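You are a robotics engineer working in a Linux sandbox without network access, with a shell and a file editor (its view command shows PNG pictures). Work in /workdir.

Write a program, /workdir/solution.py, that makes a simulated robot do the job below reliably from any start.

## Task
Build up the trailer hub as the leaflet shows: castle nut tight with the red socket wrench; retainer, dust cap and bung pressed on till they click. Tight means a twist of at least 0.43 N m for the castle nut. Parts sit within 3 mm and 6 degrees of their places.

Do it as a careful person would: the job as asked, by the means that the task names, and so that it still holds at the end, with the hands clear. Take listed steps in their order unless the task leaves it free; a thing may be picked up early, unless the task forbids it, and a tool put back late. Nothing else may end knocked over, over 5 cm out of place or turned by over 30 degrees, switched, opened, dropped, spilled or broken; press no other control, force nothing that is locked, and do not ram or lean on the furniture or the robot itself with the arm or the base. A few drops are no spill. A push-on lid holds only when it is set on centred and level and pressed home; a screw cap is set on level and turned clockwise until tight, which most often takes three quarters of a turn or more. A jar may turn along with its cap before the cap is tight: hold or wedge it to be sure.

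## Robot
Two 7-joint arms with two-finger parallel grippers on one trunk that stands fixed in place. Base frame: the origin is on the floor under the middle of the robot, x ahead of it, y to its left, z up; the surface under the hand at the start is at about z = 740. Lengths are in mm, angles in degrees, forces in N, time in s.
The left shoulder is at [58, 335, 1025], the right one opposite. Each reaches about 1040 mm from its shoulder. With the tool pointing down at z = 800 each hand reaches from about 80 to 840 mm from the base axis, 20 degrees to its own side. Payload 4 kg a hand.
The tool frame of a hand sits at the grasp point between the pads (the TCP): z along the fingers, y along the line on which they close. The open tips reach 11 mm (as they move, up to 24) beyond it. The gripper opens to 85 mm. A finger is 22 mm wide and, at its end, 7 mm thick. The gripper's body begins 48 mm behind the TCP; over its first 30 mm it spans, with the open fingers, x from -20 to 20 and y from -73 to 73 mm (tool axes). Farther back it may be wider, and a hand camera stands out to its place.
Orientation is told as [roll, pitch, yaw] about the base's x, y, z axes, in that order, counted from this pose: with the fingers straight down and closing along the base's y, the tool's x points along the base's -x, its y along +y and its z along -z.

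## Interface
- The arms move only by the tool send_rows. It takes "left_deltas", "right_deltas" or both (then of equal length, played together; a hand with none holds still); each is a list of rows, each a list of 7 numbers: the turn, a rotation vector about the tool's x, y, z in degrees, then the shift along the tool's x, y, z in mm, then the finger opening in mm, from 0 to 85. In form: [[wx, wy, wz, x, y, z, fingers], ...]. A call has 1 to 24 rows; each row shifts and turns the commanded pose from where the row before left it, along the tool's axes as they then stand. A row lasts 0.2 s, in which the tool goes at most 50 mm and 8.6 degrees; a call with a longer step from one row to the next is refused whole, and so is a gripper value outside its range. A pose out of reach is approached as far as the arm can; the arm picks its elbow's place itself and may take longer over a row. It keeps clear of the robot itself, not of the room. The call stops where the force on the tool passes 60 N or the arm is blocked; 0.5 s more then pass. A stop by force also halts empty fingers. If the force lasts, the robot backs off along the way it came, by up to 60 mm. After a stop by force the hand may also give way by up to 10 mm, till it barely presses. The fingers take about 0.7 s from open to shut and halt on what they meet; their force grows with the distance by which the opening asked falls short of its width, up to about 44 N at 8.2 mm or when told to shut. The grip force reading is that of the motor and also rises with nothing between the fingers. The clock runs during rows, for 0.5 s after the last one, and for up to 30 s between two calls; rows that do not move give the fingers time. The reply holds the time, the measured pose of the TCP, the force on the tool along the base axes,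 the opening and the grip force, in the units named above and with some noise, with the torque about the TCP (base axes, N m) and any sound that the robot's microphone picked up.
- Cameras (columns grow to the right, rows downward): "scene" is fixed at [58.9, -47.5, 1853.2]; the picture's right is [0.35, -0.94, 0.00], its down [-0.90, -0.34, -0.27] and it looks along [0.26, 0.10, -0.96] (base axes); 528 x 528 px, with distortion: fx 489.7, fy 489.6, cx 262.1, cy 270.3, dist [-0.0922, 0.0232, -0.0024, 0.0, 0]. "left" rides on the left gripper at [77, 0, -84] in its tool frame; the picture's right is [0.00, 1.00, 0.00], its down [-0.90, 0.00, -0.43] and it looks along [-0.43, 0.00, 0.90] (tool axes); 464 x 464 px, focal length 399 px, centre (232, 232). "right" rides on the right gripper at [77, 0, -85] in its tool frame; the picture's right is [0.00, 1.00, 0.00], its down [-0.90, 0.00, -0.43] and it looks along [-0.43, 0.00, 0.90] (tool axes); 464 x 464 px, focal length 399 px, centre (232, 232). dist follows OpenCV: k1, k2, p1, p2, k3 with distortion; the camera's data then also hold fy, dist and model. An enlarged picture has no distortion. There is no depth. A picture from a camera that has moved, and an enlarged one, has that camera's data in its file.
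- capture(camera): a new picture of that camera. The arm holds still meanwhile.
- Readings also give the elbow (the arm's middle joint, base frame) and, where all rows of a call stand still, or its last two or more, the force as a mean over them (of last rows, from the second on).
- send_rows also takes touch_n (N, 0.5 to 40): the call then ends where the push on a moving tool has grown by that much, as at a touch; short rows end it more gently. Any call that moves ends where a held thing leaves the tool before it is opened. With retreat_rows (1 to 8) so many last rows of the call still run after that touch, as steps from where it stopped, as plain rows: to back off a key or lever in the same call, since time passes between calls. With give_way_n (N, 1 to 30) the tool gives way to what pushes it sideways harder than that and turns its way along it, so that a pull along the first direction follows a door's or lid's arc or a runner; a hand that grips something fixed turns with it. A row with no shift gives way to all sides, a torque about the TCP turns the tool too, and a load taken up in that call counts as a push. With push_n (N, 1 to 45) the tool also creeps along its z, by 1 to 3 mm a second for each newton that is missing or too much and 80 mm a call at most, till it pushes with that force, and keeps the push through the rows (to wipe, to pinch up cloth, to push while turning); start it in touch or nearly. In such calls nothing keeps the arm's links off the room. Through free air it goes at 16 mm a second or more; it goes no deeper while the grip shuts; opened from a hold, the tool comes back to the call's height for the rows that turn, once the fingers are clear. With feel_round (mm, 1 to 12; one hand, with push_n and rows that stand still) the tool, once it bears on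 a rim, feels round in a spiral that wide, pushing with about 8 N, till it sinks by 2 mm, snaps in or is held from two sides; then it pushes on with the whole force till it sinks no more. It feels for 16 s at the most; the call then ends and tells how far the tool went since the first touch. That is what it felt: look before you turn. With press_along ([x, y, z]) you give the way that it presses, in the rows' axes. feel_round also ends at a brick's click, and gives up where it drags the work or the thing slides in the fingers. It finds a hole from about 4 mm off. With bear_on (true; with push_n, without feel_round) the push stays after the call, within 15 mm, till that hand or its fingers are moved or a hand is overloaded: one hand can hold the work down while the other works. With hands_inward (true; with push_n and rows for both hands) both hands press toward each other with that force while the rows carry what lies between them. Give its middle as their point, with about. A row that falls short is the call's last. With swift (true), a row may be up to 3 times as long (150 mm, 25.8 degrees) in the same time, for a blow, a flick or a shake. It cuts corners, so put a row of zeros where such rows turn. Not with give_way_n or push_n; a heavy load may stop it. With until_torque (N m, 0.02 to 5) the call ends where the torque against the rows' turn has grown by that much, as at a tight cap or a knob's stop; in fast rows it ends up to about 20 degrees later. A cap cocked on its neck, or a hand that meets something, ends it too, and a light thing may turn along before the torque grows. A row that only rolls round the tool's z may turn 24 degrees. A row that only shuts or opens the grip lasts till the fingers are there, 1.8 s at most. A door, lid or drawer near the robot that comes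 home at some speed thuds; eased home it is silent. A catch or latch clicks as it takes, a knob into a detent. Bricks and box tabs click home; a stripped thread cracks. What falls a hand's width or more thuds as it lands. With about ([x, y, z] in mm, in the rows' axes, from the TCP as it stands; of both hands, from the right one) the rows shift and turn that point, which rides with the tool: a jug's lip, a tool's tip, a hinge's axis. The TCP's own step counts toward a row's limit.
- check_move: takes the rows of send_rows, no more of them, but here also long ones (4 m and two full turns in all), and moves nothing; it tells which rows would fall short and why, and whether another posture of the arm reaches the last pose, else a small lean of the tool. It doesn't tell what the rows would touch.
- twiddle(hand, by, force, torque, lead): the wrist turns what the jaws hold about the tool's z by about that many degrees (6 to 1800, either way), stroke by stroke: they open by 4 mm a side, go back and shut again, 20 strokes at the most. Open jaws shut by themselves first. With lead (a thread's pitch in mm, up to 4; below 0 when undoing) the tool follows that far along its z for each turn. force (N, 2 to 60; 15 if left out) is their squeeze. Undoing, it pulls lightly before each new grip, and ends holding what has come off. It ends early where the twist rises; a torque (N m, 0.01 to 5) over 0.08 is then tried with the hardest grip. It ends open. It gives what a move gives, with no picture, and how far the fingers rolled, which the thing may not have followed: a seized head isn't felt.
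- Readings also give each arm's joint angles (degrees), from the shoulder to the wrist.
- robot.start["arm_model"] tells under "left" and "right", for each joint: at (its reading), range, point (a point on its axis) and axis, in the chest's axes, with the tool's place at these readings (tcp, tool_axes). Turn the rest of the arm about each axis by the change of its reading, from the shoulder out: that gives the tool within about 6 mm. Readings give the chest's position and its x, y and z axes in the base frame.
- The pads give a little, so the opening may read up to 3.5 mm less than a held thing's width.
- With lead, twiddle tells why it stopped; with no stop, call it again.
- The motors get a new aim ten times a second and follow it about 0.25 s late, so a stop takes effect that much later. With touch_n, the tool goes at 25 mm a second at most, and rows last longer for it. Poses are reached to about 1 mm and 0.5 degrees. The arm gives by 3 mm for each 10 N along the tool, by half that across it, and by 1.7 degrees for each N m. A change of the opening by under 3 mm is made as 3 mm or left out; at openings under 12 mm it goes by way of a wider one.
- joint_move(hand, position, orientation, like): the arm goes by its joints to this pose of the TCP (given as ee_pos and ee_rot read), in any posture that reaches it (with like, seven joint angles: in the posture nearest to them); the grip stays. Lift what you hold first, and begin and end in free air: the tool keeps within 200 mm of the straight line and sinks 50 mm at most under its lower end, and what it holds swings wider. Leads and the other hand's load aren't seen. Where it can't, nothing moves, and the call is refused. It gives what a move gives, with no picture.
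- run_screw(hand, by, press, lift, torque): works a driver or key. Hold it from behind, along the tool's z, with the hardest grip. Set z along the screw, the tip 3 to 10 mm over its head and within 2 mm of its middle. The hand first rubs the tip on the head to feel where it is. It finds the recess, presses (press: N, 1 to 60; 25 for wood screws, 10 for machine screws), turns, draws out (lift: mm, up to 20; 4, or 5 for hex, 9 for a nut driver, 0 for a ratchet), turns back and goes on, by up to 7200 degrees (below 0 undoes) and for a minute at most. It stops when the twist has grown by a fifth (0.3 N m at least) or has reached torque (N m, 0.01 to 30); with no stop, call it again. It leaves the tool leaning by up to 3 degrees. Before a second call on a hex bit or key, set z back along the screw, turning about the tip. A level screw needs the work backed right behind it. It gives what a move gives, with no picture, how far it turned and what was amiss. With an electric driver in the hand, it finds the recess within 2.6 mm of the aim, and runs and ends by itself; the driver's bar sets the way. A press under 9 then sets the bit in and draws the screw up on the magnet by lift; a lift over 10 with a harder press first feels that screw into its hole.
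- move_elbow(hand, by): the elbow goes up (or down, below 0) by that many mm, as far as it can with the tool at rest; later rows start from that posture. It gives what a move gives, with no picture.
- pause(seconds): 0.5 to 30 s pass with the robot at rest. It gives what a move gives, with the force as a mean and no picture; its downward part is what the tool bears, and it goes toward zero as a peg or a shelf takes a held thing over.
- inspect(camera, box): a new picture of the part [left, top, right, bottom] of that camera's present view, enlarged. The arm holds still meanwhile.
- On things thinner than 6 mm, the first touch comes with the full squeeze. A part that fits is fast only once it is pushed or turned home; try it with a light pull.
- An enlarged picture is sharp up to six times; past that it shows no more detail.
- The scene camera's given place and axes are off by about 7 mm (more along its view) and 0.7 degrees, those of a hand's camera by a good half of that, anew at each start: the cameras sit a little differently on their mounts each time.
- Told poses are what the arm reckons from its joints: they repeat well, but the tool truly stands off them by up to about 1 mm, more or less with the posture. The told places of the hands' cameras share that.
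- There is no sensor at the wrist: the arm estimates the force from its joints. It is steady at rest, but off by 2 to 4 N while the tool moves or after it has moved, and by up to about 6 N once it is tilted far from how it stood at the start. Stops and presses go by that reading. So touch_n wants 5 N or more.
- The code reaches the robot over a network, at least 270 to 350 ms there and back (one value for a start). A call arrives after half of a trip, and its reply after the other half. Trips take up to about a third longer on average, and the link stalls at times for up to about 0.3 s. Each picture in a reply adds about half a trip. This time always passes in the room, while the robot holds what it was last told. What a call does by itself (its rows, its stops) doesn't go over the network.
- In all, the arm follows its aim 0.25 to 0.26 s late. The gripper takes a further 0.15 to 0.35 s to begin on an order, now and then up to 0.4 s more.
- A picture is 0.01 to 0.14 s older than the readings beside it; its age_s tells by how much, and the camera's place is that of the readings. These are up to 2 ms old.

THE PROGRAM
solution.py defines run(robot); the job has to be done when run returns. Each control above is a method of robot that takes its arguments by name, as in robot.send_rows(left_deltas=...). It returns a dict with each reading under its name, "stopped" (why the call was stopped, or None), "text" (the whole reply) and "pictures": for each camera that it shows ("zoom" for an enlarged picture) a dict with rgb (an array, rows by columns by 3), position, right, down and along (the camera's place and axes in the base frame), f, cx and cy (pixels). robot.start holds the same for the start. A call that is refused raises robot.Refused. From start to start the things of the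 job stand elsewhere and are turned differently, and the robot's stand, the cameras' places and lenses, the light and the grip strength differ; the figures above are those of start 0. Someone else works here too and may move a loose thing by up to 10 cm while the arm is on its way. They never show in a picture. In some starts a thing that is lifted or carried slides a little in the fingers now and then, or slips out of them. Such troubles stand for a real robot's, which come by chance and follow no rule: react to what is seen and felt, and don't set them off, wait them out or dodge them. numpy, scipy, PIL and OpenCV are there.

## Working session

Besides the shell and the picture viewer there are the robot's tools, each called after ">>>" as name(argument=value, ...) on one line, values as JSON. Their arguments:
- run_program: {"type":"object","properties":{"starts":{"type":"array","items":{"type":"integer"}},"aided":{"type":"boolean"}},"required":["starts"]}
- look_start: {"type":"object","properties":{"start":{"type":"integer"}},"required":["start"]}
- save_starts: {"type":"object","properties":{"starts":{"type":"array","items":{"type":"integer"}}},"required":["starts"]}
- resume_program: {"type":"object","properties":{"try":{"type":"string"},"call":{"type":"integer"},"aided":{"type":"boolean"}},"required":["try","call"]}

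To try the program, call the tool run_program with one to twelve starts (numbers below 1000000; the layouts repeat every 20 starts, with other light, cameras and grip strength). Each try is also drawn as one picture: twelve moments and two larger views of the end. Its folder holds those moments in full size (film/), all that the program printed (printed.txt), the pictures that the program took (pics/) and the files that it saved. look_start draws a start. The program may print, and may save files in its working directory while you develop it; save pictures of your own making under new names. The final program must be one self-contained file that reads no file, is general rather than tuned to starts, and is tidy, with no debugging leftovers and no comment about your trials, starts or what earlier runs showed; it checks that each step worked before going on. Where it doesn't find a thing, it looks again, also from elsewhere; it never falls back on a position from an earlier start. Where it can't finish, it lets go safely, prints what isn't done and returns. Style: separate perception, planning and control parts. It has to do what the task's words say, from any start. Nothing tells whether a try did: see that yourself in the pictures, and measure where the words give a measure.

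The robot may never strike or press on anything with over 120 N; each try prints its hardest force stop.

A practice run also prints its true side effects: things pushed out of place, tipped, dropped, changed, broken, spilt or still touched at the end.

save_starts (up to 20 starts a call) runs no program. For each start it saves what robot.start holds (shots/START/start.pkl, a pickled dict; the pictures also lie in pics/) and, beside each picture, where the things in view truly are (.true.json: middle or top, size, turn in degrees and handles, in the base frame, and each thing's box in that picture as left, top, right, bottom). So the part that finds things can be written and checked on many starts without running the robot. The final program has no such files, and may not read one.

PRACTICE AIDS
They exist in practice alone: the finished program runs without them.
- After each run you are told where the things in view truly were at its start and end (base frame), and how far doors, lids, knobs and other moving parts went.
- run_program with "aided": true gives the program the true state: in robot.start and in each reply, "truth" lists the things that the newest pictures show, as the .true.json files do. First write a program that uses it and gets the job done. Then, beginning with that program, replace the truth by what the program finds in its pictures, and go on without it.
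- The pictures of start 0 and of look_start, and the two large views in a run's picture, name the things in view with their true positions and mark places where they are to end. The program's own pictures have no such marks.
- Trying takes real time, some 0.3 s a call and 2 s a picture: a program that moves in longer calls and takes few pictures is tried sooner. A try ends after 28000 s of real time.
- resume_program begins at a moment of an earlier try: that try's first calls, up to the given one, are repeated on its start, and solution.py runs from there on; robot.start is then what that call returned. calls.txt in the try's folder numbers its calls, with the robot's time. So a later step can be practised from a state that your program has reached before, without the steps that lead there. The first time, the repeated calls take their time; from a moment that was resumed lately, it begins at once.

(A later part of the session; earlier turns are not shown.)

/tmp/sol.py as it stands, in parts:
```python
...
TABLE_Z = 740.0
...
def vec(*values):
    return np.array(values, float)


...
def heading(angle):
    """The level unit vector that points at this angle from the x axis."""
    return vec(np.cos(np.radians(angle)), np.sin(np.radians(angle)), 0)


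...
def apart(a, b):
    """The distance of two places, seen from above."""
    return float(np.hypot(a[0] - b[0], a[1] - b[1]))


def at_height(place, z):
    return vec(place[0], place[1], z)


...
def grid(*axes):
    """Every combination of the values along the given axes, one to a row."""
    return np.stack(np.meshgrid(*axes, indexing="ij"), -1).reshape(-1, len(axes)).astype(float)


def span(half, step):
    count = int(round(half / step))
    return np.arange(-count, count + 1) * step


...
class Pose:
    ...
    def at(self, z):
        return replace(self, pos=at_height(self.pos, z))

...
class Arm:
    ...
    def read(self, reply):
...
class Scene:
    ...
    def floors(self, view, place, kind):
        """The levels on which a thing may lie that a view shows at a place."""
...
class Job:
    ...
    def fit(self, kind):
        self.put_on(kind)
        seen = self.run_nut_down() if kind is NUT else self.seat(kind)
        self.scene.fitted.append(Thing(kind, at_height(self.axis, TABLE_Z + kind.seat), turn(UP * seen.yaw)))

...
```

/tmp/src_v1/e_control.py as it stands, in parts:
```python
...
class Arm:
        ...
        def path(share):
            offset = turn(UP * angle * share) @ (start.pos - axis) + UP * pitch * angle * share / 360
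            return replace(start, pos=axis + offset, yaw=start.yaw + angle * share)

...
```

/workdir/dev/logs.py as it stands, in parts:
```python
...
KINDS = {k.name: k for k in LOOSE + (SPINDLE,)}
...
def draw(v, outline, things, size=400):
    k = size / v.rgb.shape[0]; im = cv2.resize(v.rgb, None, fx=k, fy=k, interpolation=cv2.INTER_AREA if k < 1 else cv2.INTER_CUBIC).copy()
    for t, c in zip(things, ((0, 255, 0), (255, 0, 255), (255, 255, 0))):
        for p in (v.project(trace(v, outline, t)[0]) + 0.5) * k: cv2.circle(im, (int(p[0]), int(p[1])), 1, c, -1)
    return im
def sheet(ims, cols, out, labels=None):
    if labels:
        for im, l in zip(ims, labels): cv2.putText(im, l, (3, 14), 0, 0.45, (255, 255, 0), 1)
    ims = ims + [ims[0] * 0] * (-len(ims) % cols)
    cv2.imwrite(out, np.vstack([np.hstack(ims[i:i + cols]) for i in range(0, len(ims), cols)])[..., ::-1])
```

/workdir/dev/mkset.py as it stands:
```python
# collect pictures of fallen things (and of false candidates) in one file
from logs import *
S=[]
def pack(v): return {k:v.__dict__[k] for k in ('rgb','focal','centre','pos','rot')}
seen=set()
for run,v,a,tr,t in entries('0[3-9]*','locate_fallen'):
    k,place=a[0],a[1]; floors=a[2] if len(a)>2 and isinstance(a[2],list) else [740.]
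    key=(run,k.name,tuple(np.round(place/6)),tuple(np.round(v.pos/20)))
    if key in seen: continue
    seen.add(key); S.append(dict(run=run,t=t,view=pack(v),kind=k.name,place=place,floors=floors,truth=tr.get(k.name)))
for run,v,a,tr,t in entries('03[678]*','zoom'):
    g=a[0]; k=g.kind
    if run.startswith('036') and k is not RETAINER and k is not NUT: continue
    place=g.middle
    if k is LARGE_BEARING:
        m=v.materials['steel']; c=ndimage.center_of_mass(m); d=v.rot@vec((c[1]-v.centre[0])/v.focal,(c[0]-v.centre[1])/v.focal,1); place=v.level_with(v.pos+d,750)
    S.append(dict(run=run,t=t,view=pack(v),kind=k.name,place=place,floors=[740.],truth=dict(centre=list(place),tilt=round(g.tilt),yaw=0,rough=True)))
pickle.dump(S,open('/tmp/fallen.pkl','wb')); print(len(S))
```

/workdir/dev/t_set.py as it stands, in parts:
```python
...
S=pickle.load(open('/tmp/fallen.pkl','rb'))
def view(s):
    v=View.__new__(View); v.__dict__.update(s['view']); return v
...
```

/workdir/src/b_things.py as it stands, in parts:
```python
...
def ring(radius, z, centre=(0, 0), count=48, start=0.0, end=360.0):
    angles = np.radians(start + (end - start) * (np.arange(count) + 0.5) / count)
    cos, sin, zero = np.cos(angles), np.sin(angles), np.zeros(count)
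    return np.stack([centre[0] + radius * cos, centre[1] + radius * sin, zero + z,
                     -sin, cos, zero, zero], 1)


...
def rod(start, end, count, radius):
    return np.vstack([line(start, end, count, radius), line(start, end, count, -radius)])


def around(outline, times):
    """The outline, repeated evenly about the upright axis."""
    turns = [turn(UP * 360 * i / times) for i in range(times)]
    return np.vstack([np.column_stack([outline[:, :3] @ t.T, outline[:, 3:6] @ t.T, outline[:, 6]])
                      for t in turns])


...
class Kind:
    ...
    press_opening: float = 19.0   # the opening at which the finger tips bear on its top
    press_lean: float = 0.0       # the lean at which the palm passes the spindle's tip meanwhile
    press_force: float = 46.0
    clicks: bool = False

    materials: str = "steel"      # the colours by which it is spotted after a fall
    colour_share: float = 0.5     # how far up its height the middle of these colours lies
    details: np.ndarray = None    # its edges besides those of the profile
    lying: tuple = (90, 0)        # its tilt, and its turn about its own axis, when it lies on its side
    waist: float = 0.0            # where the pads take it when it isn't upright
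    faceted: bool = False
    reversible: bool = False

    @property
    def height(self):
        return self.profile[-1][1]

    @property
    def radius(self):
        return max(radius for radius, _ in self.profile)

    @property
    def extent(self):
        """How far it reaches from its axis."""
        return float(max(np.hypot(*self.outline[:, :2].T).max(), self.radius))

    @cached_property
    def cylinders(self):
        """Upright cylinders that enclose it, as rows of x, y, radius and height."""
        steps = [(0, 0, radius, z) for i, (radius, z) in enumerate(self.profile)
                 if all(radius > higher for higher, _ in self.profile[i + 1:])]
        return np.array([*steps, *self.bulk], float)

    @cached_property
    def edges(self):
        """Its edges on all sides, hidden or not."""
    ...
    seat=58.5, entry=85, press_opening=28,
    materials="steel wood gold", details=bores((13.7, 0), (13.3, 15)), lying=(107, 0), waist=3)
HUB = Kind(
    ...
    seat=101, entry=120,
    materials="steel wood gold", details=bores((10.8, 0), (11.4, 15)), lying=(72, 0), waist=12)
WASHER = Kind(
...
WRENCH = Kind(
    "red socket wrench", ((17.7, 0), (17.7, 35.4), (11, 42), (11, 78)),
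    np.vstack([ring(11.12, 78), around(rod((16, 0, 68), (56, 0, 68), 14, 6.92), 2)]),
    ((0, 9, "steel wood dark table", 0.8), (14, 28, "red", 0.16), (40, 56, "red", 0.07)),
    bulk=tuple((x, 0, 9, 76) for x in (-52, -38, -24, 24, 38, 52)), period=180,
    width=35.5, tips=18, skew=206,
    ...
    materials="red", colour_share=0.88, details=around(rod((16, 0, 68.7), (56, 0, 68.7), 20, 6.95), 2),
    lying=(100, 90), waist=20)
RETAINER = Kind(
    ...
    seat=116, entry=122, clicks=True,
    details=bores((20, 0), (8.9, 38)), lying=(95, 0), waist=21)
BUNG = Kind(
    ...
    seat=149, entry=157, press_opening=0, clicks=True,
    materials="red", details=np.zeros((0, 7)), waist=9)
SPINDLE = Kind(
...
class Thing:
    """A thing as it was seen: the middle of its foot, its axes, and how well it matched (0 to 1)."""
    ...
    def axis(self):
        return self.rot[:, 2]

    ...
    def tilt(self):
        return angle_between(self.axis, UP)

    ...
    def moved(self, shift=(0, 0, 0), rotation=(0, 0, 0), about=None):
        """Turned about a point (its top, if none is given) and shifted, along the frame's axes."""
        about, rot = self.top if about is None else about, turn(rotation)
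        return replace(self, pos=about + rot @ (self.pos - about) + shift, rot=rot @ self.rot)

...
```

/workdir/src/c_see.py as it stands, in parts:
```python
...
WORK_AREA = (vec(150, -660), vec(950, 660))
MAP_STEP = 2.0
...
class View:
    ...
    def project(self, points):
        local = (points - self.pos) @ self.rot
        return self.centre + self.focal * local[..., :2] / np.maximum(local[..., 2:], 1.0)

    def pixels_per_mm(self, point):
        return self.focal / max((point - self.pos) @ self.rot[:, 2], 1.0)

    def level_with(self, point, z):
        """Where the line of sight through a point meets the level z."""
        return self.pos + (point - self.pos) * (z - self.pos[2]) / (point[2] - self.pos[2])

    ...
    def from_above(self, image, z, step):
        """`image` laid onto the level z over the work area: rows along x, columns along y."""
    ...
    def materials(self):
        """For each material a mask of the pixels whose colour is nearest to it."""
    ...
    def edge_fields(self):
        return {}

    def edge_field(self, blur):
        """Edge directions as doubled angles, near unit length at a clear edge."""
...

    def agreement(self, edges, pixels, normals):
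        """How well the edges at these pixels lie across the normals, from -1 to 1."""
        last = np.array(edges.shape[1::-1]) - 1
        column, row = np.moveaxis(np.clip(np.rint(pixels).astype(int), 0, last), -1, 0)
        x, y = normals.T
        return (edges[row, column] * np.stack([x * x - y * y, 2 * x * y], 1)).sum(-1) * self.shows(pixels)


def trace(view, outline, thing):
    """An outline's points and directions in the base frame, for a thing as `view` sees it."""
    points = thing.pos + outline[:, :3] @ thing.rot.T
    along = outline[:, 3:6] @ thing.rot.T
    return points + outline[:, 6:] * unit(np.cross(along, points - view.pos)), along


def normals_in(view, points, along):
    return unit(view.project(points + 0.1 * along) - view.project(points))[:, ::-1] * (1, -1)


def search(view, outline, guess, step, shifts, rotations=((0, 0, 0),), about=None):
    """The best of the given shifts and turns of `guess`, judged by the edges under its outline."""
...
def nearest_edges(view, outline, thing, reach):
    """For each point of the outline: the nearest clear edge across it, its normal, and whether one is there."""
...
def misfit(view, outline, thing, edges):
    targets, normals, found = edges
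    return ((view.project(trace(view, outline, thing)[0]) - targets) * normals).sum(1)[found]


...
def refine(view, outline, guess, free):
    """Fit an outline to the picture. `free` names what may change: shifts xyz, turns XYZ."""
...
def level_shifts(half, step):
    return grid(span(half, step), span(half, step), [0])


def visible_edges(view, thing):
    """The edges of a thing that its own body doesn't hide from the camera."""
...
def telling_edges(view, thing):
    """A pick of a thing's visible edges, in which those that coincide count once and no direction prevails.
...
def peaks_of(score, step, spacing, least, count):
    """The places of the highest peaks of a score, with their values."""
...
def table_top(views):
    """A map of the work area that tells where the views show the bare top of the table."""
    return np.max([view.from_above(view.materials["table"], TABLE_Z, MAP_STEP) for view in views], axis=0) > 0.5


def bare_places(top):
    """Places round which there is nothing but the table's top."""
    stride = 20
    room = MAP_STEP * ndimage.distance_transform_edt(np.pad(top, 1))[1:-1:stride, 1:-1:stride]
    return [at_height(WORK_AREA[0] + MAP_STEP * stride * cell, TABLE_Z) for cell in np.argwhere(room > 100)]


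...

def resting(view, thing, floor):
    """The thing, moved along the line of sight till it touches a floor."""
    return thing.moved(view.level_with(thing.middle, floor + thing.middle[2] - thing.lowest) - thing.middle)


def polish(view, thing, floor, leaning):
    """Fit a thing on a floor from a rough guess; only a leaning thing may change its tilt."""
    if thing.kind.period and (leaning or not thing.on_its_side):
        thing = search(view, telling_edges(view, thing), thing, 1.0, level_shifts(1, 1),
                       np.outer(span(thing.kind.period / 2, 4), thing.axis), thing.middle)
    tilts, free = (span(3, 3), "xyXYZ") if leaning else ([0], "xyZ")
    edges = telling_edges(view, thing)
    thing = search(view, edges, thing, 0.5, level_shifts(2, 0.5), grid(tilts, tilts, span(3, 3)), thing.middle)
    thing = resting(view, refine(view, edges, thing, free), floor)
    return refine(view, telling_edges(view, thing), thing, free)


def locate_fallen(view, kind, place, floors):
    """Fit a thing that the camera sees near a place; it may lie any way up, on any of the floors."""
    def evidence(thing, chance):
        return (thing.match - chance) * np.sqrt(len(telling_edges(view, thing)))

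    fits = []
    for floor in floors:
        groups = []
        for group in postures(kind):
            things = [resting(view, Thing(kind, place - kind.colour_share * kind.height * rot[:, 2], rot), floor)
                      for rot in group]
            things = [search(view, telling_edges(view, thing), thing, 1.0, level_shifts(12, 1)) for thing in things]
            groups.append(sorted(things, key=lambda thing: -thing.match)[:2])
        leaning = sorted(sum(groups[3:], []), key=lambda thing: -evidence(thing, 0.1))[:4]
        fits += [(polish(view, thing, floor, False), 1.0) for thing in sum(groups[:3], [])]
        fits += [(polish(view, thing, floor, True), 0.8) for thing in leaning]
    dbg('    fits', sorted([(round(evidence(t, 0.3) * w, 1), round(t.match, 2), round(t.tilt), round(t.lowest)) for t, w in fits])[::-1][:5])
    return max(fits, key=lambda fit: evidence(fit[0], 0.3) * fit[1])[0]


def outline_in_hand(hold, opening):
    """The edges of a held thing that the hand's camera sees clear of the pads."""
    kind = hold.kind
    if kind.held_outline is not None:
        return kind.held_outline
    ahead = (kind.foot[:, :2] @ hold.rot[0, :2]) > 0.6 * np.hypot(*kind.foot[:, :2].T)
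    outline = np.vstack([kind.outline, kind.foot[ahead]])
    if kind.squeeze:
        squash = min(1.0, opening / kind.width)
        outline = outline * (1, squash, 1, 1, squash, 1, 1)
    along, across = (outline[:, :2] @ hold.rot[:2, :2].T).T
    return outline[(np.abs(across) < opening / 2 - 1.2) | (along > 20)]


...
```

View /tmp/h.png

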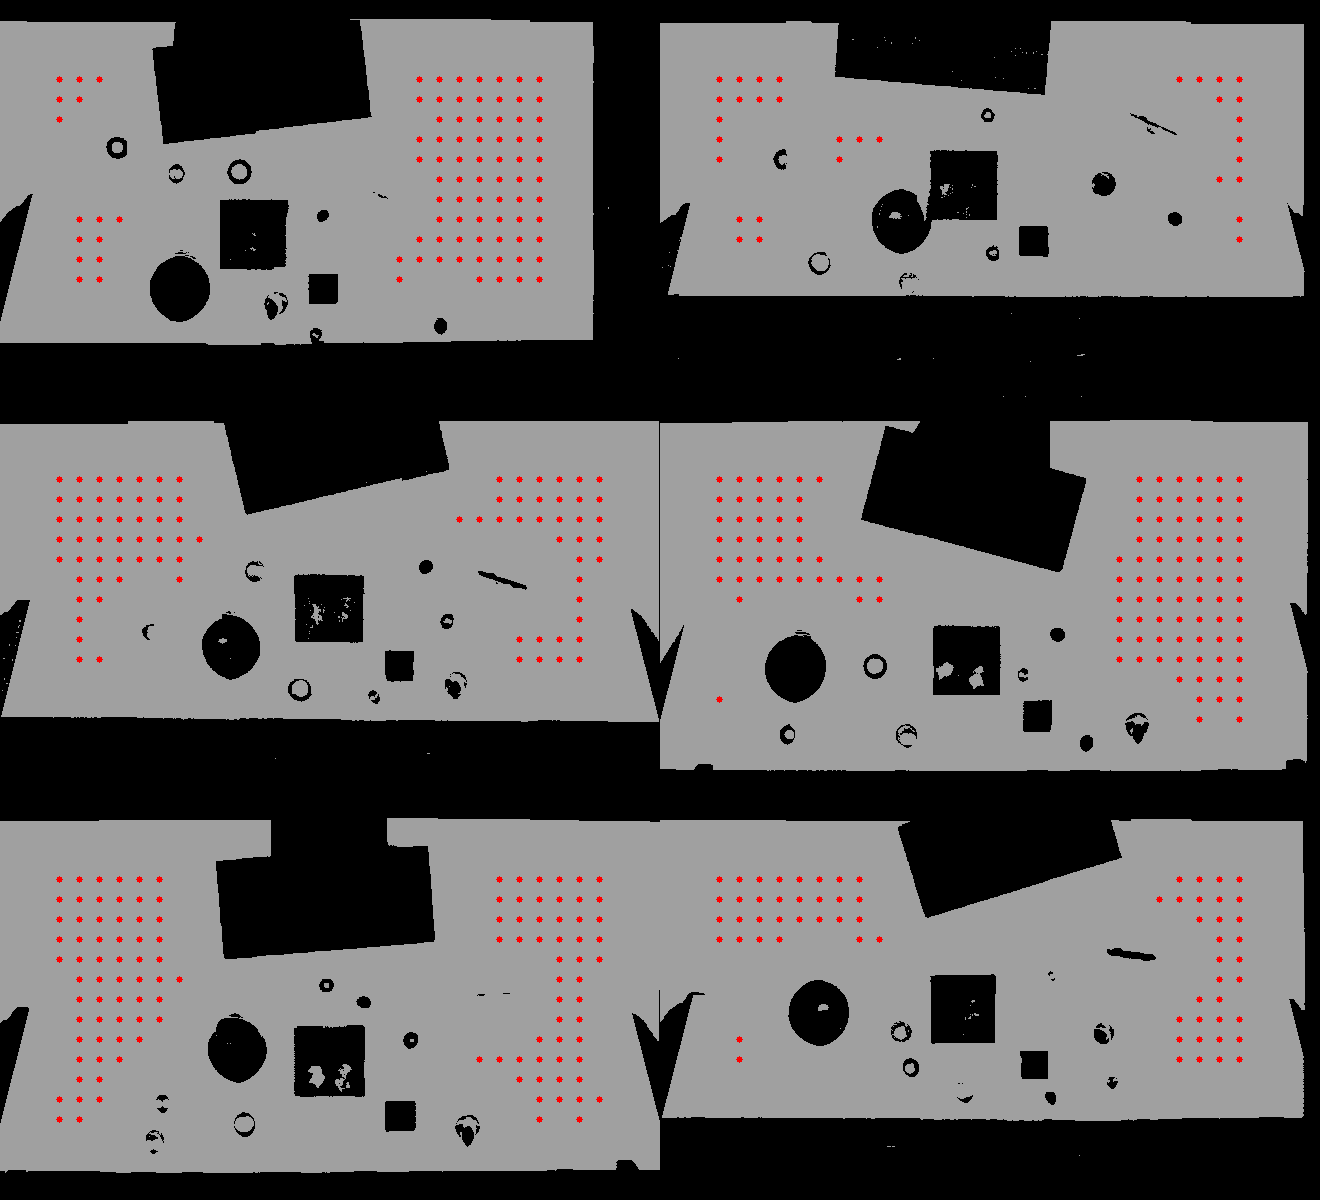

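```bash
cd /workdir; python3 - <<'EOF'
p='src/c_see.py'; s=open(p).read()
old=s[s.index('def bare_places'):s.index('def resting')]
new='''def inner_places(top):
    """Places on the table that are well away from its edges."""
    stride = 18
    room = MAP_STEP * ndimage.distance_transform_edt(np.pad(top, 1))[1:-1:stride, 1:-1:stride]
    return [at_height(WORK_AREA[0] + MAP_STEP * stride * cell, TABLE_Z) for cell in np.argwhere(room > 90)]


def spot_strays(view, kind, top, known):
    """The places over the table that have a kind's colours, other than those of known cylinders.

    Each of these has a fifth value, which tells whether it has such colours.
    """
    z, size = TABLE_Z + 10, 0.8 * kind.extent / MAP_STEP
    coloured = sum(view.materials[name] for name in kind.materials.split())
    rows, columns = coloured.shape
    coloured[3 * rows // 5:, :2 * columns // 9] = coloured[3 * rows // 5:, -2 * columns // 9:] = 0    # the fingers
    free = ndimage.binary_erosion(top, None, 6).astype(np.float32)
    for *end, radius, alike in sorted(known, key=lambda cylinder: cylinder[2]):
        for point in np.linspace(end, at_height(end, TABLE_Z), 12 if alike else 1):
            row, column = (view.level_with(point, z)[:2] - WORK_AREA[0]) / MAP_STEP
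            width = (radius + (3 if alike else -3)) * (view.pos[2] - z) / (view.pos[2] - point[2]) / MAP_STEP
            cv2.circle(free, (round(column), round(row)), round(width), 1 - alike, -1)
    mask = view.from_above(coloured, z, MAP_STEP) * free
    near, wide = (cv2.GaussianBlur(mask, (0, 0), share * size) for share in (0.75, 1.5))
    peaks = peaks_of(near - 1.5 * wide, MAP_STEP, 2 * kind.extent, 0.02, 4)
    return [at_height(place, z) for place, value in peaks if value > 0.2 * peaks[0][1]]


def postures(kind, tilt, spin, step):
    """The axes that a thing of this tilt may have, so many degrees apart."""
    yaws = span(180, step / heading(tilt)[1]) if tilt % 180 else span(kind.period / 2, step)
    return Rotation.from_euler("zyz", grid([spin], [tilt], yaws), degrees=True).as_matrix()


def slide(view, thing, half):
    """The thing, slid across the line of sight by up to `half`, to where the edges suit it best."""
    scale = view.pixels_per_mm(thing.middle)
    cell = max(1, round(scale * (2 if thing.kind.extent > 30 else 1)))
    points, along = trace(view, telling_edges(view, thing), thing)
    cells = np.floor((view.project(points) + 0.5) / cell).astype(int)[:, ::-1]
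    x, y = normals_in(view, points, along).T
    low, margin = cells.min(0), round(half * scale / cell)
    template = np.zeros((*(cells.max(0) - low + 1), 2), np.float32)
    np.add.at(template, tuple((cells - low).T), np.stack([x * x - y * y, 2 * x * y], 1) / len(points))
    window = cv2.warpAffine(view.coarse_edges(cell), np.column_stack([np.eye(2), margin - low[::-1]]),
                            (template.shape[1] + 2 * margin, template.shape[0] + 2 * margin))
    _, score, _, best = cv2.minMaxLoc(cv2.matchTemplate(window, template, cv2.TM_CCORR))
    return replace(thing.moved(view.rot[:, :2] @ (vec(*best) - margin) * cell / scale), match=score)


'''
s=s.replace(old,new)
s=s.replace('''    """A map of the work area that tells where the views show the bare top of the table."""
    return np.max([view.from_above(view.materials["table"], TABLE_Z, MAP_STEP) for view in views], axis=0) > 0.5''',
'''    """A map of the work area that tells where the table is."""
    return ndimage.binary_fill_holes(
        np.max([view.from_above(view.materials["table"], TABLE_Z, MAP_STEP) for view in views], axis=0) > 0.5)''')
s=s.replace('''    def agreement(self''','''    def coarse_edges(self, cell):
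        """The edge field, with one value for each square of so many pixels."""
        if ("coarse", cell) not in self.edge_fields:
            self.edge_fields["coarse", cell] = cv2.resize(self.edge_field(0.5 * cell), None, fx=1 / cell, fy=1 / cell,
                                                          interpolation=cv2.INTER_AREA)
        return self.edge_fields["coarse", cell]

    def agreement(self''')
old=s[s.index('def polish'):s.index('def outline_in_hand')]
new='''def polish(view, thing, floor, leaning):
    """Fit a thing on a floor from a rough guess; only a leaning thing may change its tilt."""
    thing = resting(view, thing, floor)
    if thing.kind.period and leaning:
        thing = search(view, telling_edges(view, thing), thing, 1.0, level_shifts(1, 1),
                       np.outer(span(thing.kind.period / 2, 4), thing.axis), thing.middle)
    tilts, free = (span(4, 4), "xyXYZ") if leaning else ([0], "xyZ")
    edges = telling_edges(view, thing)
    thing = search(view, edges, thing, 0.7, level_shifts(2.1, 0.7), grid(tilts, tilts, span(3, 3)), thing.middle)
    thing = resting(view, refine(view, edges, thing, free), floor)
    return refine(view, telling_edges(view, thing), thing, free)


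def locate_fallen(view, kind, place, floors):
    """Fit a thing that the camera sees near a place. It may rest or lean any way up, on any of the floors."""
    def evidence(thing, chance):
        return (thing.match - chance) * np.sqrt(len(telling_edges(view, thing)))

    def best_of(rots, floor, near, half):
        things = (resting(view, Thing(kind, near - kind.colour_share * kind.height * rot[:, 2], rot), floor)
                  for rot in rots)
        return sorted((slide(view, thing, half) for thing in things), key=lambda thing: -thing.match)[:2]

    fits, half = [], 12 + 0.4 * kind.extent
    for floor in floors:
        rests = [thing for tilt, spin in kind.rests for thing in best_of(postures(kind, tilt, spin, 5), floor, place, half)]
        leans = [thing for tilt in range(15, 105 if kind.reversible else 180, 15)
                 for thing in best_of(postures(kind, tilt, kind.rests[-1][1], 12), floor, place, half)]
        leans = sorted(leans, key=lambda thing: -evidence(thing, 0.1))[:4]
        for things, leaning in ((rests, False), (leans, True)):
            fits += [(polish(view, slide(view, resting(view, thing, floor), 5), floor, leaning), 0.8 if leaning else 1.0)
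                     for thing in things]
    dbg('    fits', sorted([(round(evidence(t, 0.3) * w, 1), round(t.match, 2), round(t.tilt), round(t.lowest)) for t, w in fits])[::-1][:5])
    return max(fits, key=lambda fit: evidence(fit[0], 0.3) * fit[1])[0]


'''
s=s.replace(old,new)
open(p,'w').write(s)
p='src/b_things.py'; s=open(p).read()
s=s.replace('''    lying: tuple = (90, 0)        # its tilt, and its turn about its own axis, when it lies on its side
''','''    lying: tuple = ((90, 0),)     # the ways it rests on its side, as its tilt and its turn about its own axis
''')
s=s.replace("lying=(107, 0)","lying=((107.5, 0),)").replace("lying=(72, 0)","lying=((72, 0),)").replace("lying=(95, 0)","lying=((95, 0),)").replace("lying=(100, 90)","lying=((55, 0), (100, 90))")
s=s.replace('''materials="red", details=np.zeros((0, 7)), waist=9)''','''materials="red", details=np.zeros((0, 7)), lying=((44, 0), (90, 0)), waist=9)''')
s=s.replace('''    @cached_property
    def cylinders''','''    @property
    def rests(self):
        """All the ways it rests on a level surface."""
        return ((0, 0), *(() if self.reversible else ((180, 0),)), *self.lying)

    @cached_property
    def cylinders''')
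open(p,'w').write(s)
EOF
dev/build.sh; cd dev; export OMP_NUM_THREADS=1 OPENBLAS_NUM_THREADS=1; sed -i 's/    place=g.middle/    place=g.pos+g.axis*k.height*k.colour_share/' mkset.py; python3 mkset.py; time python3 t_set.py pos
```

```text
284
0 039 spindle w 429 m 0.95 tilt 0 / 0 [-0.7  0.1  0. ] 1.1s
1 039 spindle w 476 m 0.95 tilt 0 / 0 [-0.2 -0.3  0. ] 1.1s
2 039 spindle w 500 m 0.95 tilt 0 / 0 [0.4 0.1 0. ] 1.1s
3 039 spindle w 527 m 0.93 tilt 0 / 0 [-0.1 -0.5  0. ] 1.1s
10 039 large bea 292 m 0.82 tilt 180 / 180 [0.4 1.7 0.5] 2.1s
11 039 large bea 334 m 0.80 tilt 180 / 180 [1.1 1.3 0.5] 2.1s
27 039 hub casti 278 m 0.69 tilt 0 / 0 [ 0.  -0.3 -0. ] 7.2s
29 039 hub casti 333 m 0.65 tilt 0 / 0 [ 0.4 -0.3  0. ] 7.0s
30 039 hub casti 343 m 0.68 tilt 0 / 0 [ 0.  -0.1 -0. ] 7.3s
31 039 hub casti 353 m 0.63 tilt 0 / 0 [ 0.  -0.6  0. ] 7.0s
32 039 hub casti 398 m 0.64 tilt 0 / 0 [-0.  -0.5 -0. ] 6.7s
33 039 hub casti 408 m 0.56 tilt 0 / 0 [-0.4 -0.2  0. ] 6.9s
34 039 hub casti 418 m 0.67 tilt 0 / 0 [-0.  -0.4  0. ] 6.7s
35 039 hub casti 472 m 0.64 tilt 0 / 0 [ 0.2 -0.4  0. ] 6.8s
36 039 hub casti 482 m 0.63 tilt 0 / 0 [ 0.1 -0.   0. ] 6.9s
37 039 hub casti 491 m 0.65 tilt 0 / 0 [ 0.1 -0.6 -0. ] 7.3s
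38 040 grease se 130 m 0.62 tilt 90 / 90 [ 1.  -0.3  0.7] 1.4s
39 040 grease se 160 m 0.64 tilt 89 / 90 [0.5 0.4 0.7] 1.5s
40 040 grease se 176 m 0.62 tilt 90 / 90 [0.3 0.7 0.7] 1.5s
41 040 grease se 228 m 0.67 tilt 91 / 90 [0.7 0.6 0.7] 1.5s
42 040 grease se 240 m 0.66 tilt 90 / 90 [0.4 0.4 0.7] 1.6s
43 040 grease se 290 m 0.92 tilt 0 / 0 [-0.6  0.2  0. ] 1.4s
44 040 grease se 341 m 0.67 tilt 89 / 90 [-0.4  0.9  0.9] 1.5s
45 040 grease se 353 m 0.64 tilt 90 / 90 [-0.7  0.5  0.7] 1.5s
46 040 grease se 406 m 0.91 tilt 0 / 90 [ -1.7   1.2 -20. ] 1.6s
49 040 grease se 493 m 0.71 tilt 91 / 90 [ 0.4  0.8 -0.3] 1.6s
50 040 grease se 505 m 0.58 tilt 90 / 90 [ 0.1  0.1 -0.3] 1.5s
51 040 grease se 554 m 0.87 tilt 0 / 0 [-0.4  0.4  0. ] 1.5s
58 040 large bea 754 m 0.94 tilt 0 / 0 [ 0.  -0.3  0.5] 4.2s
59 040 hub casti 874 m 0.54 tilt 0 / 0 [2.3 1.3 0. ] 8.5s
61 040 small bea 997 m 0.96 tilt 0 / 0 [-0.3  0.6  0.5] 1.6s
87 040 castle nu 1730 m 0.97 tilt 90 / 90 [-0.2  0.6  0. ] 1.7s
88 040 castle nu 1773 m 1.00 tilt 90 / 90 [-0.6  0.4  0. ] 1.7s
89 040 castle nu 1824 m 0.86 tilt 0 / 0 [0.2 0.2 0. ] 1.8s
113 040 nut retai 2166 m 0.88 tilt 180 / 180 [ 0.8 -0.   0. ] 1.4s
114 040 nut retai 2262 m 0.94 tilt 0 / 0 [ 0.7  0.1 -0. ] 1.3s
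115 040 dust cap 2340 m 0.65 tilt 95 / 95 [0.1 0.4 0.3] 3.3s
116 040 dust cap 2350 m 0.52 tilt 95 / 95 [0.7 0.8 0.3] 3.1s
117 040 dust cap 2363 m 0.71 tilt 95 / 95 [0.2 0.9 0.3] 3.1s
118 040 dust cap 2412 m 0.58 tilt 95 / 95 [0.7 0.3 0.3] 2.9s
119 040 dust cap 2464 m 0.79 tilt 0 / 0 [ 0.9  0.2 -0. ] 3.0s
120 040 rubber bu 2556 m 0.64 tilt 0 / 180 [ -15.2  -42.  -110. ] 2.6s
121 040 rubber bu 2585 m 0.73 tilt 17 / 180 [-25.1 -11.5 -98. ] 3.8s
122 040 rubber bu 2614 m 0.98 tilt 44 / 44 [-0.1  0.4  0.4] 1.2s
123 040 rubber bu 2660 m 1.00 tilt 0 / 0 [-0.4  0.6 -0. ] 1.2s
124 040 red socke 2808 m 0.51 tilt 55 / 55 [0.9 0.  1.9] 3.6s
125 040 red socke 2819 m 0.51 tilt 55 / 55 [0.2 0.2 1.9] 3.5s
126 040 red socke 2833 m 0.44 tilt 55 / 55 [ 1.2 -0.6  1.9] 3.7s
127 040 red socke 2848 m 0.46 tilt 55 / 55 [0.7 0.2 1.9] 3.7s
128 040 red socke 2857 m 0.50 tilt 55 / 55 [ 1.  -0.4  1.9] 3.6s
129 040 red socke 2880 m 0.50 tilt 55 / 55 [ 0.7 -0.1  1.9] 3.7s
130 040 red socke 2891 m 0.36 tilt 55 / 55 [-0.2 -0.1  1.9] 3.7s
131 040 red socke 2904 m 0.56 tilt 55 / 55 [0.2 0.3 1.9] 3.8s
132 040 red socke 2922 m 0.43 tilt 55 / 55 [-0.6  0.2  1.9] 4.0s
133 040 red socke 2941 m 0.47 tilt 55 / 55 [0.9 0.6 1.9] 4.0s
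134 040 red socke 2950 m 0.48 tilt 55 / 55 [ 0.4 -0.2  1.9] 4.2s
135 040 red socke 2959 m 0.51 tilt 55 / 55 [ 0.8 -0.1  1.9] 4.4s
136 040 red socke 2986 m 0.42 tilt 55 / 55 [ 1.  -0.5  1.9] 4.2s
137 040 red socke 3002 m 0.50 tilt 55 / 55 [0.8 0.4 1.9] 4.2s
138 040 red socke 3012 m 0.20 tilt 180 / 55 [1.1 2.6 4. ] 3.9s
141 040 grease se 143 m 0.67 tilt 22 / 22 [-0.2 -0.1  0. ] 1.5s
142 040 grease se 154 m 0.81 tilt 23 / 22 [-0.4 -0.8 -0.8] 1.5s
144 040 grease se 212 m 0.86 tilt 0 / 0 [0.1 0.5 0. ] 1.4s
254 040 grease se 138 m 0.34 tilt 23 / 159 [ 0.7 -0.9  1.1] 1.4s
255 040 grease se 150 m 0.64 tilt 18 / 159 [ 0.7 -2.5 -0.7] 1.4s
256 036 castle nu 348 m 0.99 tilt 90 / 90  1.8s
257 036 castle nu 352 m 0.88 tilt 90 / 90  1.9s
258 036 castle nu 391 m 0.88 tilt 180 / 180  1.9s
259 036 castle nu 394 m 0.87 tilt 180 / 180  1.9s
260 036 nut retai 510 m 0.71 tilt 90 / 90  1.3s
261 036 nut retai 513 m 0.78 tilt 90 / 90  1.5s
262 036 nut retai 554 m 0.80 tilt 180 / 180  1.6s
263 036 nut retai 558 m 0.84 tilt 180 / 180  1.6s
264 037 dust cap 169 m 0.49 tilt 95 / 95  3.3s
265 037 dust cap 172 m 0.69 tilt 95 / 95  3.4s
266 037 dust cap 214 m 0.73 tilt 180 / 180  3.2s
267 037 dust cap 217 m 0.79 tilt 180 / 180  3.4s
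268 037 castle nu 380 m 0.93 tilt 90 / 90  1.8s
269 037 castle nu 384 m 0.87 tilt 90 / 90  2.0s
270 037 castle nu 423 m 0.88 tilt 180 / 180  1.9s
271 037 castle nu 427 m 0.87 tilt 180 / 180  2.0s
272 037 small bea 604 m 0.75 tilt 72 / 72  1.7s
273 037 small bea 607 m 0.92 tilt 73 / 72  1.7s
274 037 small bea 654 m 0.90 tilt 180 / 180  1.7s
275 037 small bea 658 m 0.86 tilt 180 / 180  1.8s
276 038 large bea 168 m 0.62 tilt 180 / 108  2.1s
277 038 large bea 171 m 0.75 tilt 180 / 108  2.1s
278 038 rubber bu 360 m 0.56 tilt 90 / 90  1.5s
279 038 rubber bu 363 m 0.82 tilt 90 / 90  1.4s
280 038 rubber bu 405 m 0.98 tilt 180 / 180  1.5s
281 038 rubber bu 409 m 0.96 tilt 180 / 180  1.4s
282 038 red socke 560 m 0.44 tilt 100 / 100  4.3s
283 038 red socke 564 m 0.44 tilt 111 / 100  4.1s/tmp/sol.py:56: RuntimeWarning: invalid value encountered in divide
  return vectors / np.linalg.norm(vectors, axis=-1, keepdims=True)
/tmp/sol.py:56: RuntimeWarning: invalid value encountered in divide
  return vectors / np.linalg.norm(vectors, axis=-1, keepdims=True)
/tmp/sol.py:56: RuntimeWarning: invalid value encountered in divide
  return vectors / np.linalg.norm(vectors, axis=-1, keepdims=True)

real	2m16.842s
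user	4m29.178s
sys	0m0.536s
```

```bash
cd /workdir/dev; export OMP_NUM_THREADS=1 OPENBLAS_NUM_THREADS=1; cat > /tmp/t4.py <<'EOF'
import sys; sys.path.insert(0,'/workdir/dev')
from t_set import *
ims=[]
for i in map(int,sys.argv[1].split(',')):
    s=S[i]; v=view(s); f=locate_fallen(v,KINDS[s['kind']],s['place'],s['floors'])
    ol=telling_edges(v,f); size=620; k=size/v.rgb.shape[0]
    im=cv2.resize(v.rgb,None,fx=k,fy=k,interpolation=cv2.INTER_CUBIC).copy()
    slack=max(0.8,0.3*v.pixels_per_mm(f.top)); tg,nr,found=nearest_edges(v,ol,f,2*slack); px=v.project(trace(v,ol,f)[0]); ok=found&(np.abs(((px-tg)*nr).sum(1))<slack)
    for p,o in zip((px+0.5)*k,ok): cv2.circle(im,(int(p[0]),int(p[1])),1,(0,255,0) if o else (255,0,255),-1)
    ims.append(im); print(i,f.match,v.rgb.shape)
sheet(ims,3,'/tmp/h2.png')
EOF
python3 /tmp/t4.py 282,283,124,127,264,50; time python3 t_set.py neg
```

```text
282 0.4426229508196721 (464, 464, 3)
283 0.44398340248962653 (464, 464, 3)
124 0.5062240663900415 (464, 464, 3)
127 0.459915611814346 (464, 464, 3)
264 0.4927536231884058 (464, 464, 3)
50 0.581081081081081 (464, 464, 3)
191 [0.98, 0.92, 0.89, 0.84, 0.8, 0.59, 0.57, 0.54, 0.54, 0.53, 0.53, 0.5, 0.49, 0.46, 0.45, 0.43, 0.43, 0.42, 0.41, 0.4, 0.4, 0.4, 0.39, 0.39, 0.37, 0.37, 0.37, 0.37, 0.36, 0.36, 0.35, 0.34, 0.34, 0.34, 0.34, 0.33, 0.33, 0.33, 0.32, 0.32]/tmp/sol.py:56: RuntimeWarning: invalid value encountered in divide
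  return vectors / np.linalg.norm(vectors, axis=-1, keepdims=True)
/tmp/sol.py:56: RuntimeWarning: invalid value encountered in divide
  return vectors / np.linalg.norm(vectors, axis=-1, keepdims=True)
/tmp/sol.py:56: RuntimeWarning: invalid value encountered in divide
  return vectors / np.linalg.norm(vectors, axis=-1, keepdims=True)

real	3m15.181s
user	6m25.632s
sys	0m0.652s
```

View /tmp/h2.png

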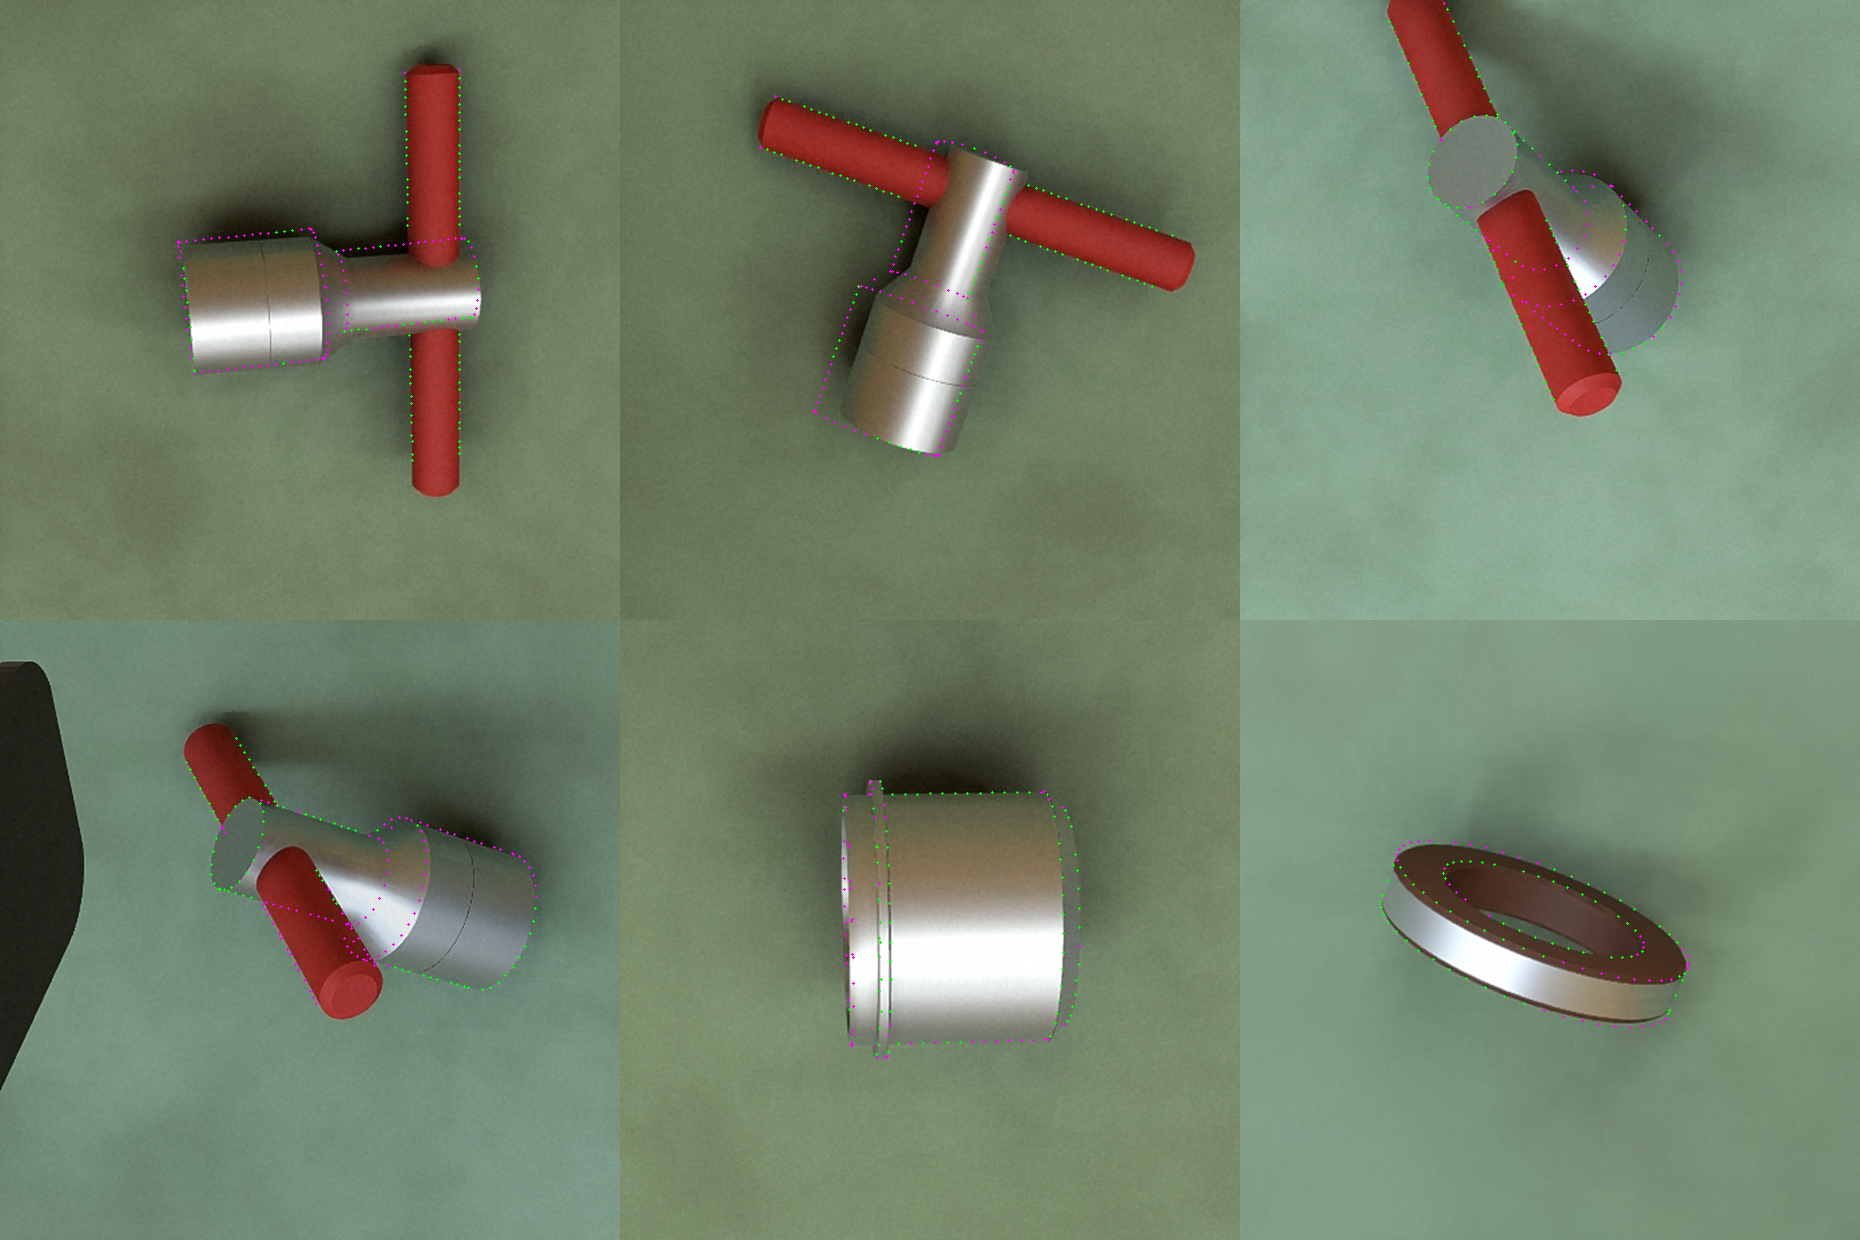

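View /tmp/h.png

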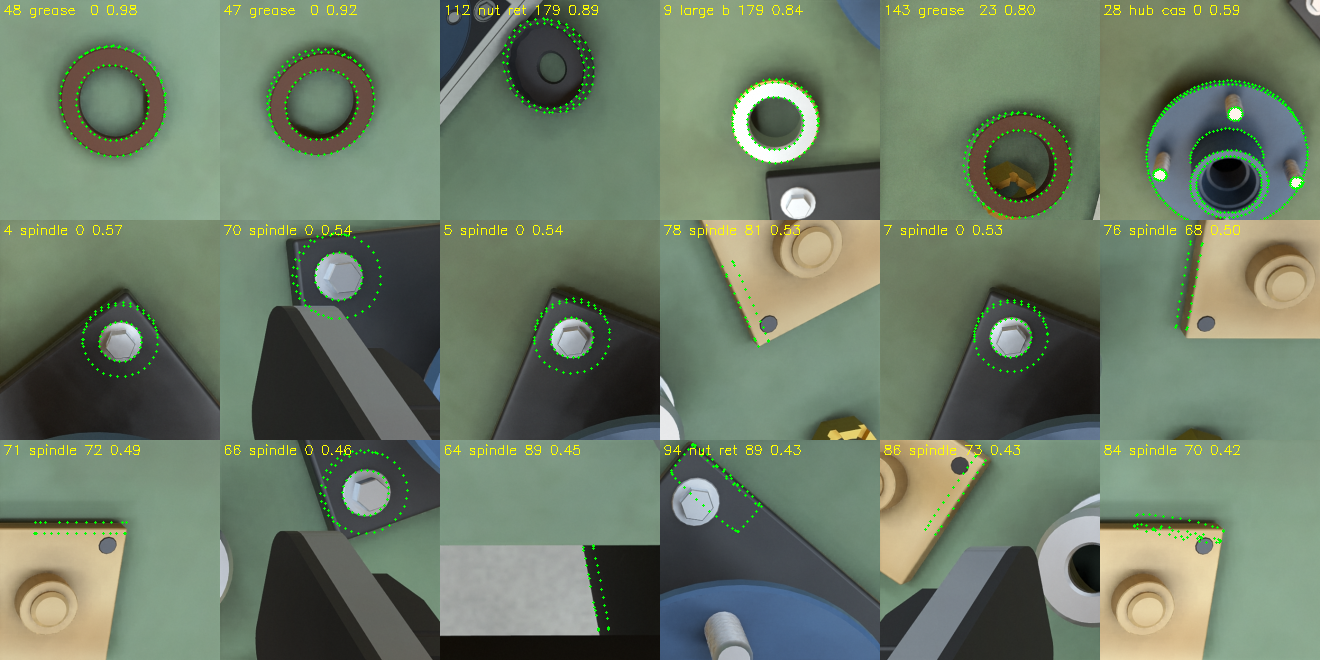

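```bash
cd /workdir/dev; export OMP_NUM_THREADS=1 OPENBLAS_NUM_THREADS=1; cat > t_wr.py <<'EOF'
from t_set import *
import dataclasses
ids=[282,283,124,125,126,127,128,129,131,133,134,135,136,137]
def kind_of(p):
    r1,h1,r2,h2,h3,hb,rb=p
    return dataclasses.replace(WRENCH,profile=((r1,0),(r1,h1),(r2,h2),(r2,h3)),details=around(rod((16,0,hb),(56,0,hb),20,rb),2))
p=vec(17.2,34,10.8,41,78,68.7,6.95)
V=[view(S[i]) for i in ids]; T=[]
for i,v in zip(ids,V):
    k=kind_of(p); s=S[i]
    if i>280:
        k=dataclasses.replace(k,lying=((90,78),(90,102),(94,80),(94,100)))
    f=locate_fallen(v,k,s['place'],[740.]); T.append(f)
def mask(v,t):
    k=t.kind; e=visible_edges(v,t); return np.array([any((e==r).all(1)) for r in k.edges])
for it in range(6):
    k=kind_of(p); T=[dataclasses.replace(t,kind=k) for t in T]
    T=[refine(v,visible_edges(v,t),t,'xyXYZ') for v,t in zip(V,T)]
    M=[mask(v,t) for v,t in zip(V,T)]
    E=[nearest_edges(v,k.edges[m],t,(1.0 if it<3 else 0.6)*v.pixels_per_mm(t.top)) for v,t,m in zip(V,T,M)]
    n=len(k.edges)
    def edges_of(q):
        r1,h1,r2,h2,h3,hb,rb=q; pr=((r1,0),(r1,h1),(r2,h2),(r2,h3))
        rings=[ring(r,z,count=int(2*r0)) for (r,z),(r0,_) in zip(pr,k.profile)]
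        sides=[rod((0,0,lo),(0,0,hi),int((h0-l0)/2),np.linspace(a,b,int((h0-l0)/2))) for (a,lo),(b,hi),(_,l0),(_,h0) in zip(pr,pr[1:],k.profile,k.profile[1:]) if h0-l0>3.5]
        return np.vstack(rings+sides+[around(rod((16,0,hb),(56,0,hb),20,rb),2)])
    def placed(x):
        ts=[t.moved(x[7+6*j:10+6*j],x[10+6*j:13+6*j]) for j,t in enumerate(T)]
        return ts
    def err(x):
        ed=edges_of(x[:7]); ts=placed(x)
        out=[misfit(v,ed[m],t,e)/v.pixels_per_mm(t.top) for v,t,m,e in zip(V,ts,M,E)]
        low=[t.pos[2]-x[0]*np.hypot(*t.axis[:2])-740 for t in ts]
        return np.concatenate(out+[np.array(low)*1.0,0.01*x[7:]])
    x=least_squares(err,np.r_[p,np.zeros(6*len(T))],loss='cauchy',f_scale=0.25,max_nfev=12).x
    p=x[:7]; T=placed(x); print(np.round(p,2).tolist(),[round(t.match,2) for t in T])
for t in T: print(round(t.tilt,1), 'bar end heights',[round((t.pos+t.rot@vec(s*56,0,p[5]))[2]-740,1) for s in (1,-1)], Rotation.from_matrix(t.rot).as_euler('zyz',degrees=True), t.middle)
sheet([draw(v,visible_edges(v,t),[t],620) for v,t in list(zip(V,T))[:6]],3,'/tmp/h2.png')
EOF
time python3 t_wr.py
```

```text
[17.44, 33.84, 10.96, 41.18, 78.09, 68.15, 6.91] [0.57, 0.6, 0.7, 0.69, 0.63, 0.62, 0.69, 0.66, 0.74, 0.65, 0.66, 0.67, 0.68, 0.63]
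[17.47, 33.8, 10.97, 40.76, 78.04, 68.09, 6.91] [0.61, 0.59, 0.73, 0.74, 0.78, 0.78, 0.81, 0.79, 0.8, 0.73, 0.77, 0.71, 0.78, 0.72]
[17.46, 33.79, 10.97, 40.52, 78.02, 68.06, 6.92] [0.61, 0.6, 0.73, 0.74, 0.77, 0.78, 0.8, 0.79, 0.79, 0.73, 0.77, 0.71, 0.78, 0.73]
[17.47, 33.78, 10.97, 40.45, 78.02, 68.07, 6.91] [0.61, 0.59, 0.72, 0.74, 0.79, 0.78, 0.79, 0.8, 0.79, 0.74, 0.76, 0.71, 0.79, 0.73]
[17.46, 33.78, 10.97, 40.34, 78.02, 68.06, 6.91] [0.61, 0.62, 0.72, 0.74, 0.78, 0.78, 0.8, 0.8, 0.79, 0.74, 0.76, 0.72, 0.79, 0.72]
[17.46, 33.78, 10.97, 40.55, 78.01, 68.06, 6.91] [0.64, 0.62, 0.72, 0.73, 0.79, 0.77, 0.8, 0.79, 0.79, 0.74, 0.77, 0.71, 0.78, 0.72]
98.5 bar end heights [11.6, 14.3] [  88.6   98.5 -104.9] [ 577.9 -499.3  757.2]
99.9 bar end heights [9.1, 16.4] [  86.2   99.9 -106.1] [ 579.5 -499.6  757.8]
54.9 bar end heights [7.7, 99.3] [ 0.1 54.9 60.1] [ 543.8 -117.8  776.8]
54.7 bar end heights [7.9, 99.3] [-0.1 54.7 60.3] [ 543.6 -117.9  776.8]
54.6 bar end heights [8.0, 99.2] [ 0.1 54.6 60. ] [ 543.9 -118.2  776.8]
54.8 bar end heights [7.9, 99.4] [ 0.1 54.8 60. ] [ 543.5 -117.7  776.9]
54.6 bar end heights [7.9, 99.3] [ 0.  54.6 60. ] [ 543.8 -118.2  776.8]
54.7 bar end heights [7.8, 99.1] [ 0.1 54.7 59.9] [ 543.3 -117.8  776.7]
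55.0 bar end heights [7.5, 99.2] [-0.1 55.  60.3] [ 543.2 -117.8  776.7]
54.8 bar end heights [7.8, 99.3] [ 0.2 54.8 60.1] [ 543.6 -117.2  776.8]
54.7 bar end heights [7.9, 99.3] [ 0.2 54.7 60.1] [ 543.4 -118.1  776.8]
54.9 bar end heights [7.6, 99.2] [ 0.1 54.9 60.1] [ 543.7 -118.   776.7]
54.5 bar end heights [8.0, 99.2] [ 0.  54.5 60. ] [ 543.8 -118.1  776.8]
54.8 bar end heights [7.7, 99.3] [ 0.2 54.8 60.1] [ 543.5 -117.5  776.8]
real	1m14.145s
user	1m13.578s
sys	0m0.321s
```

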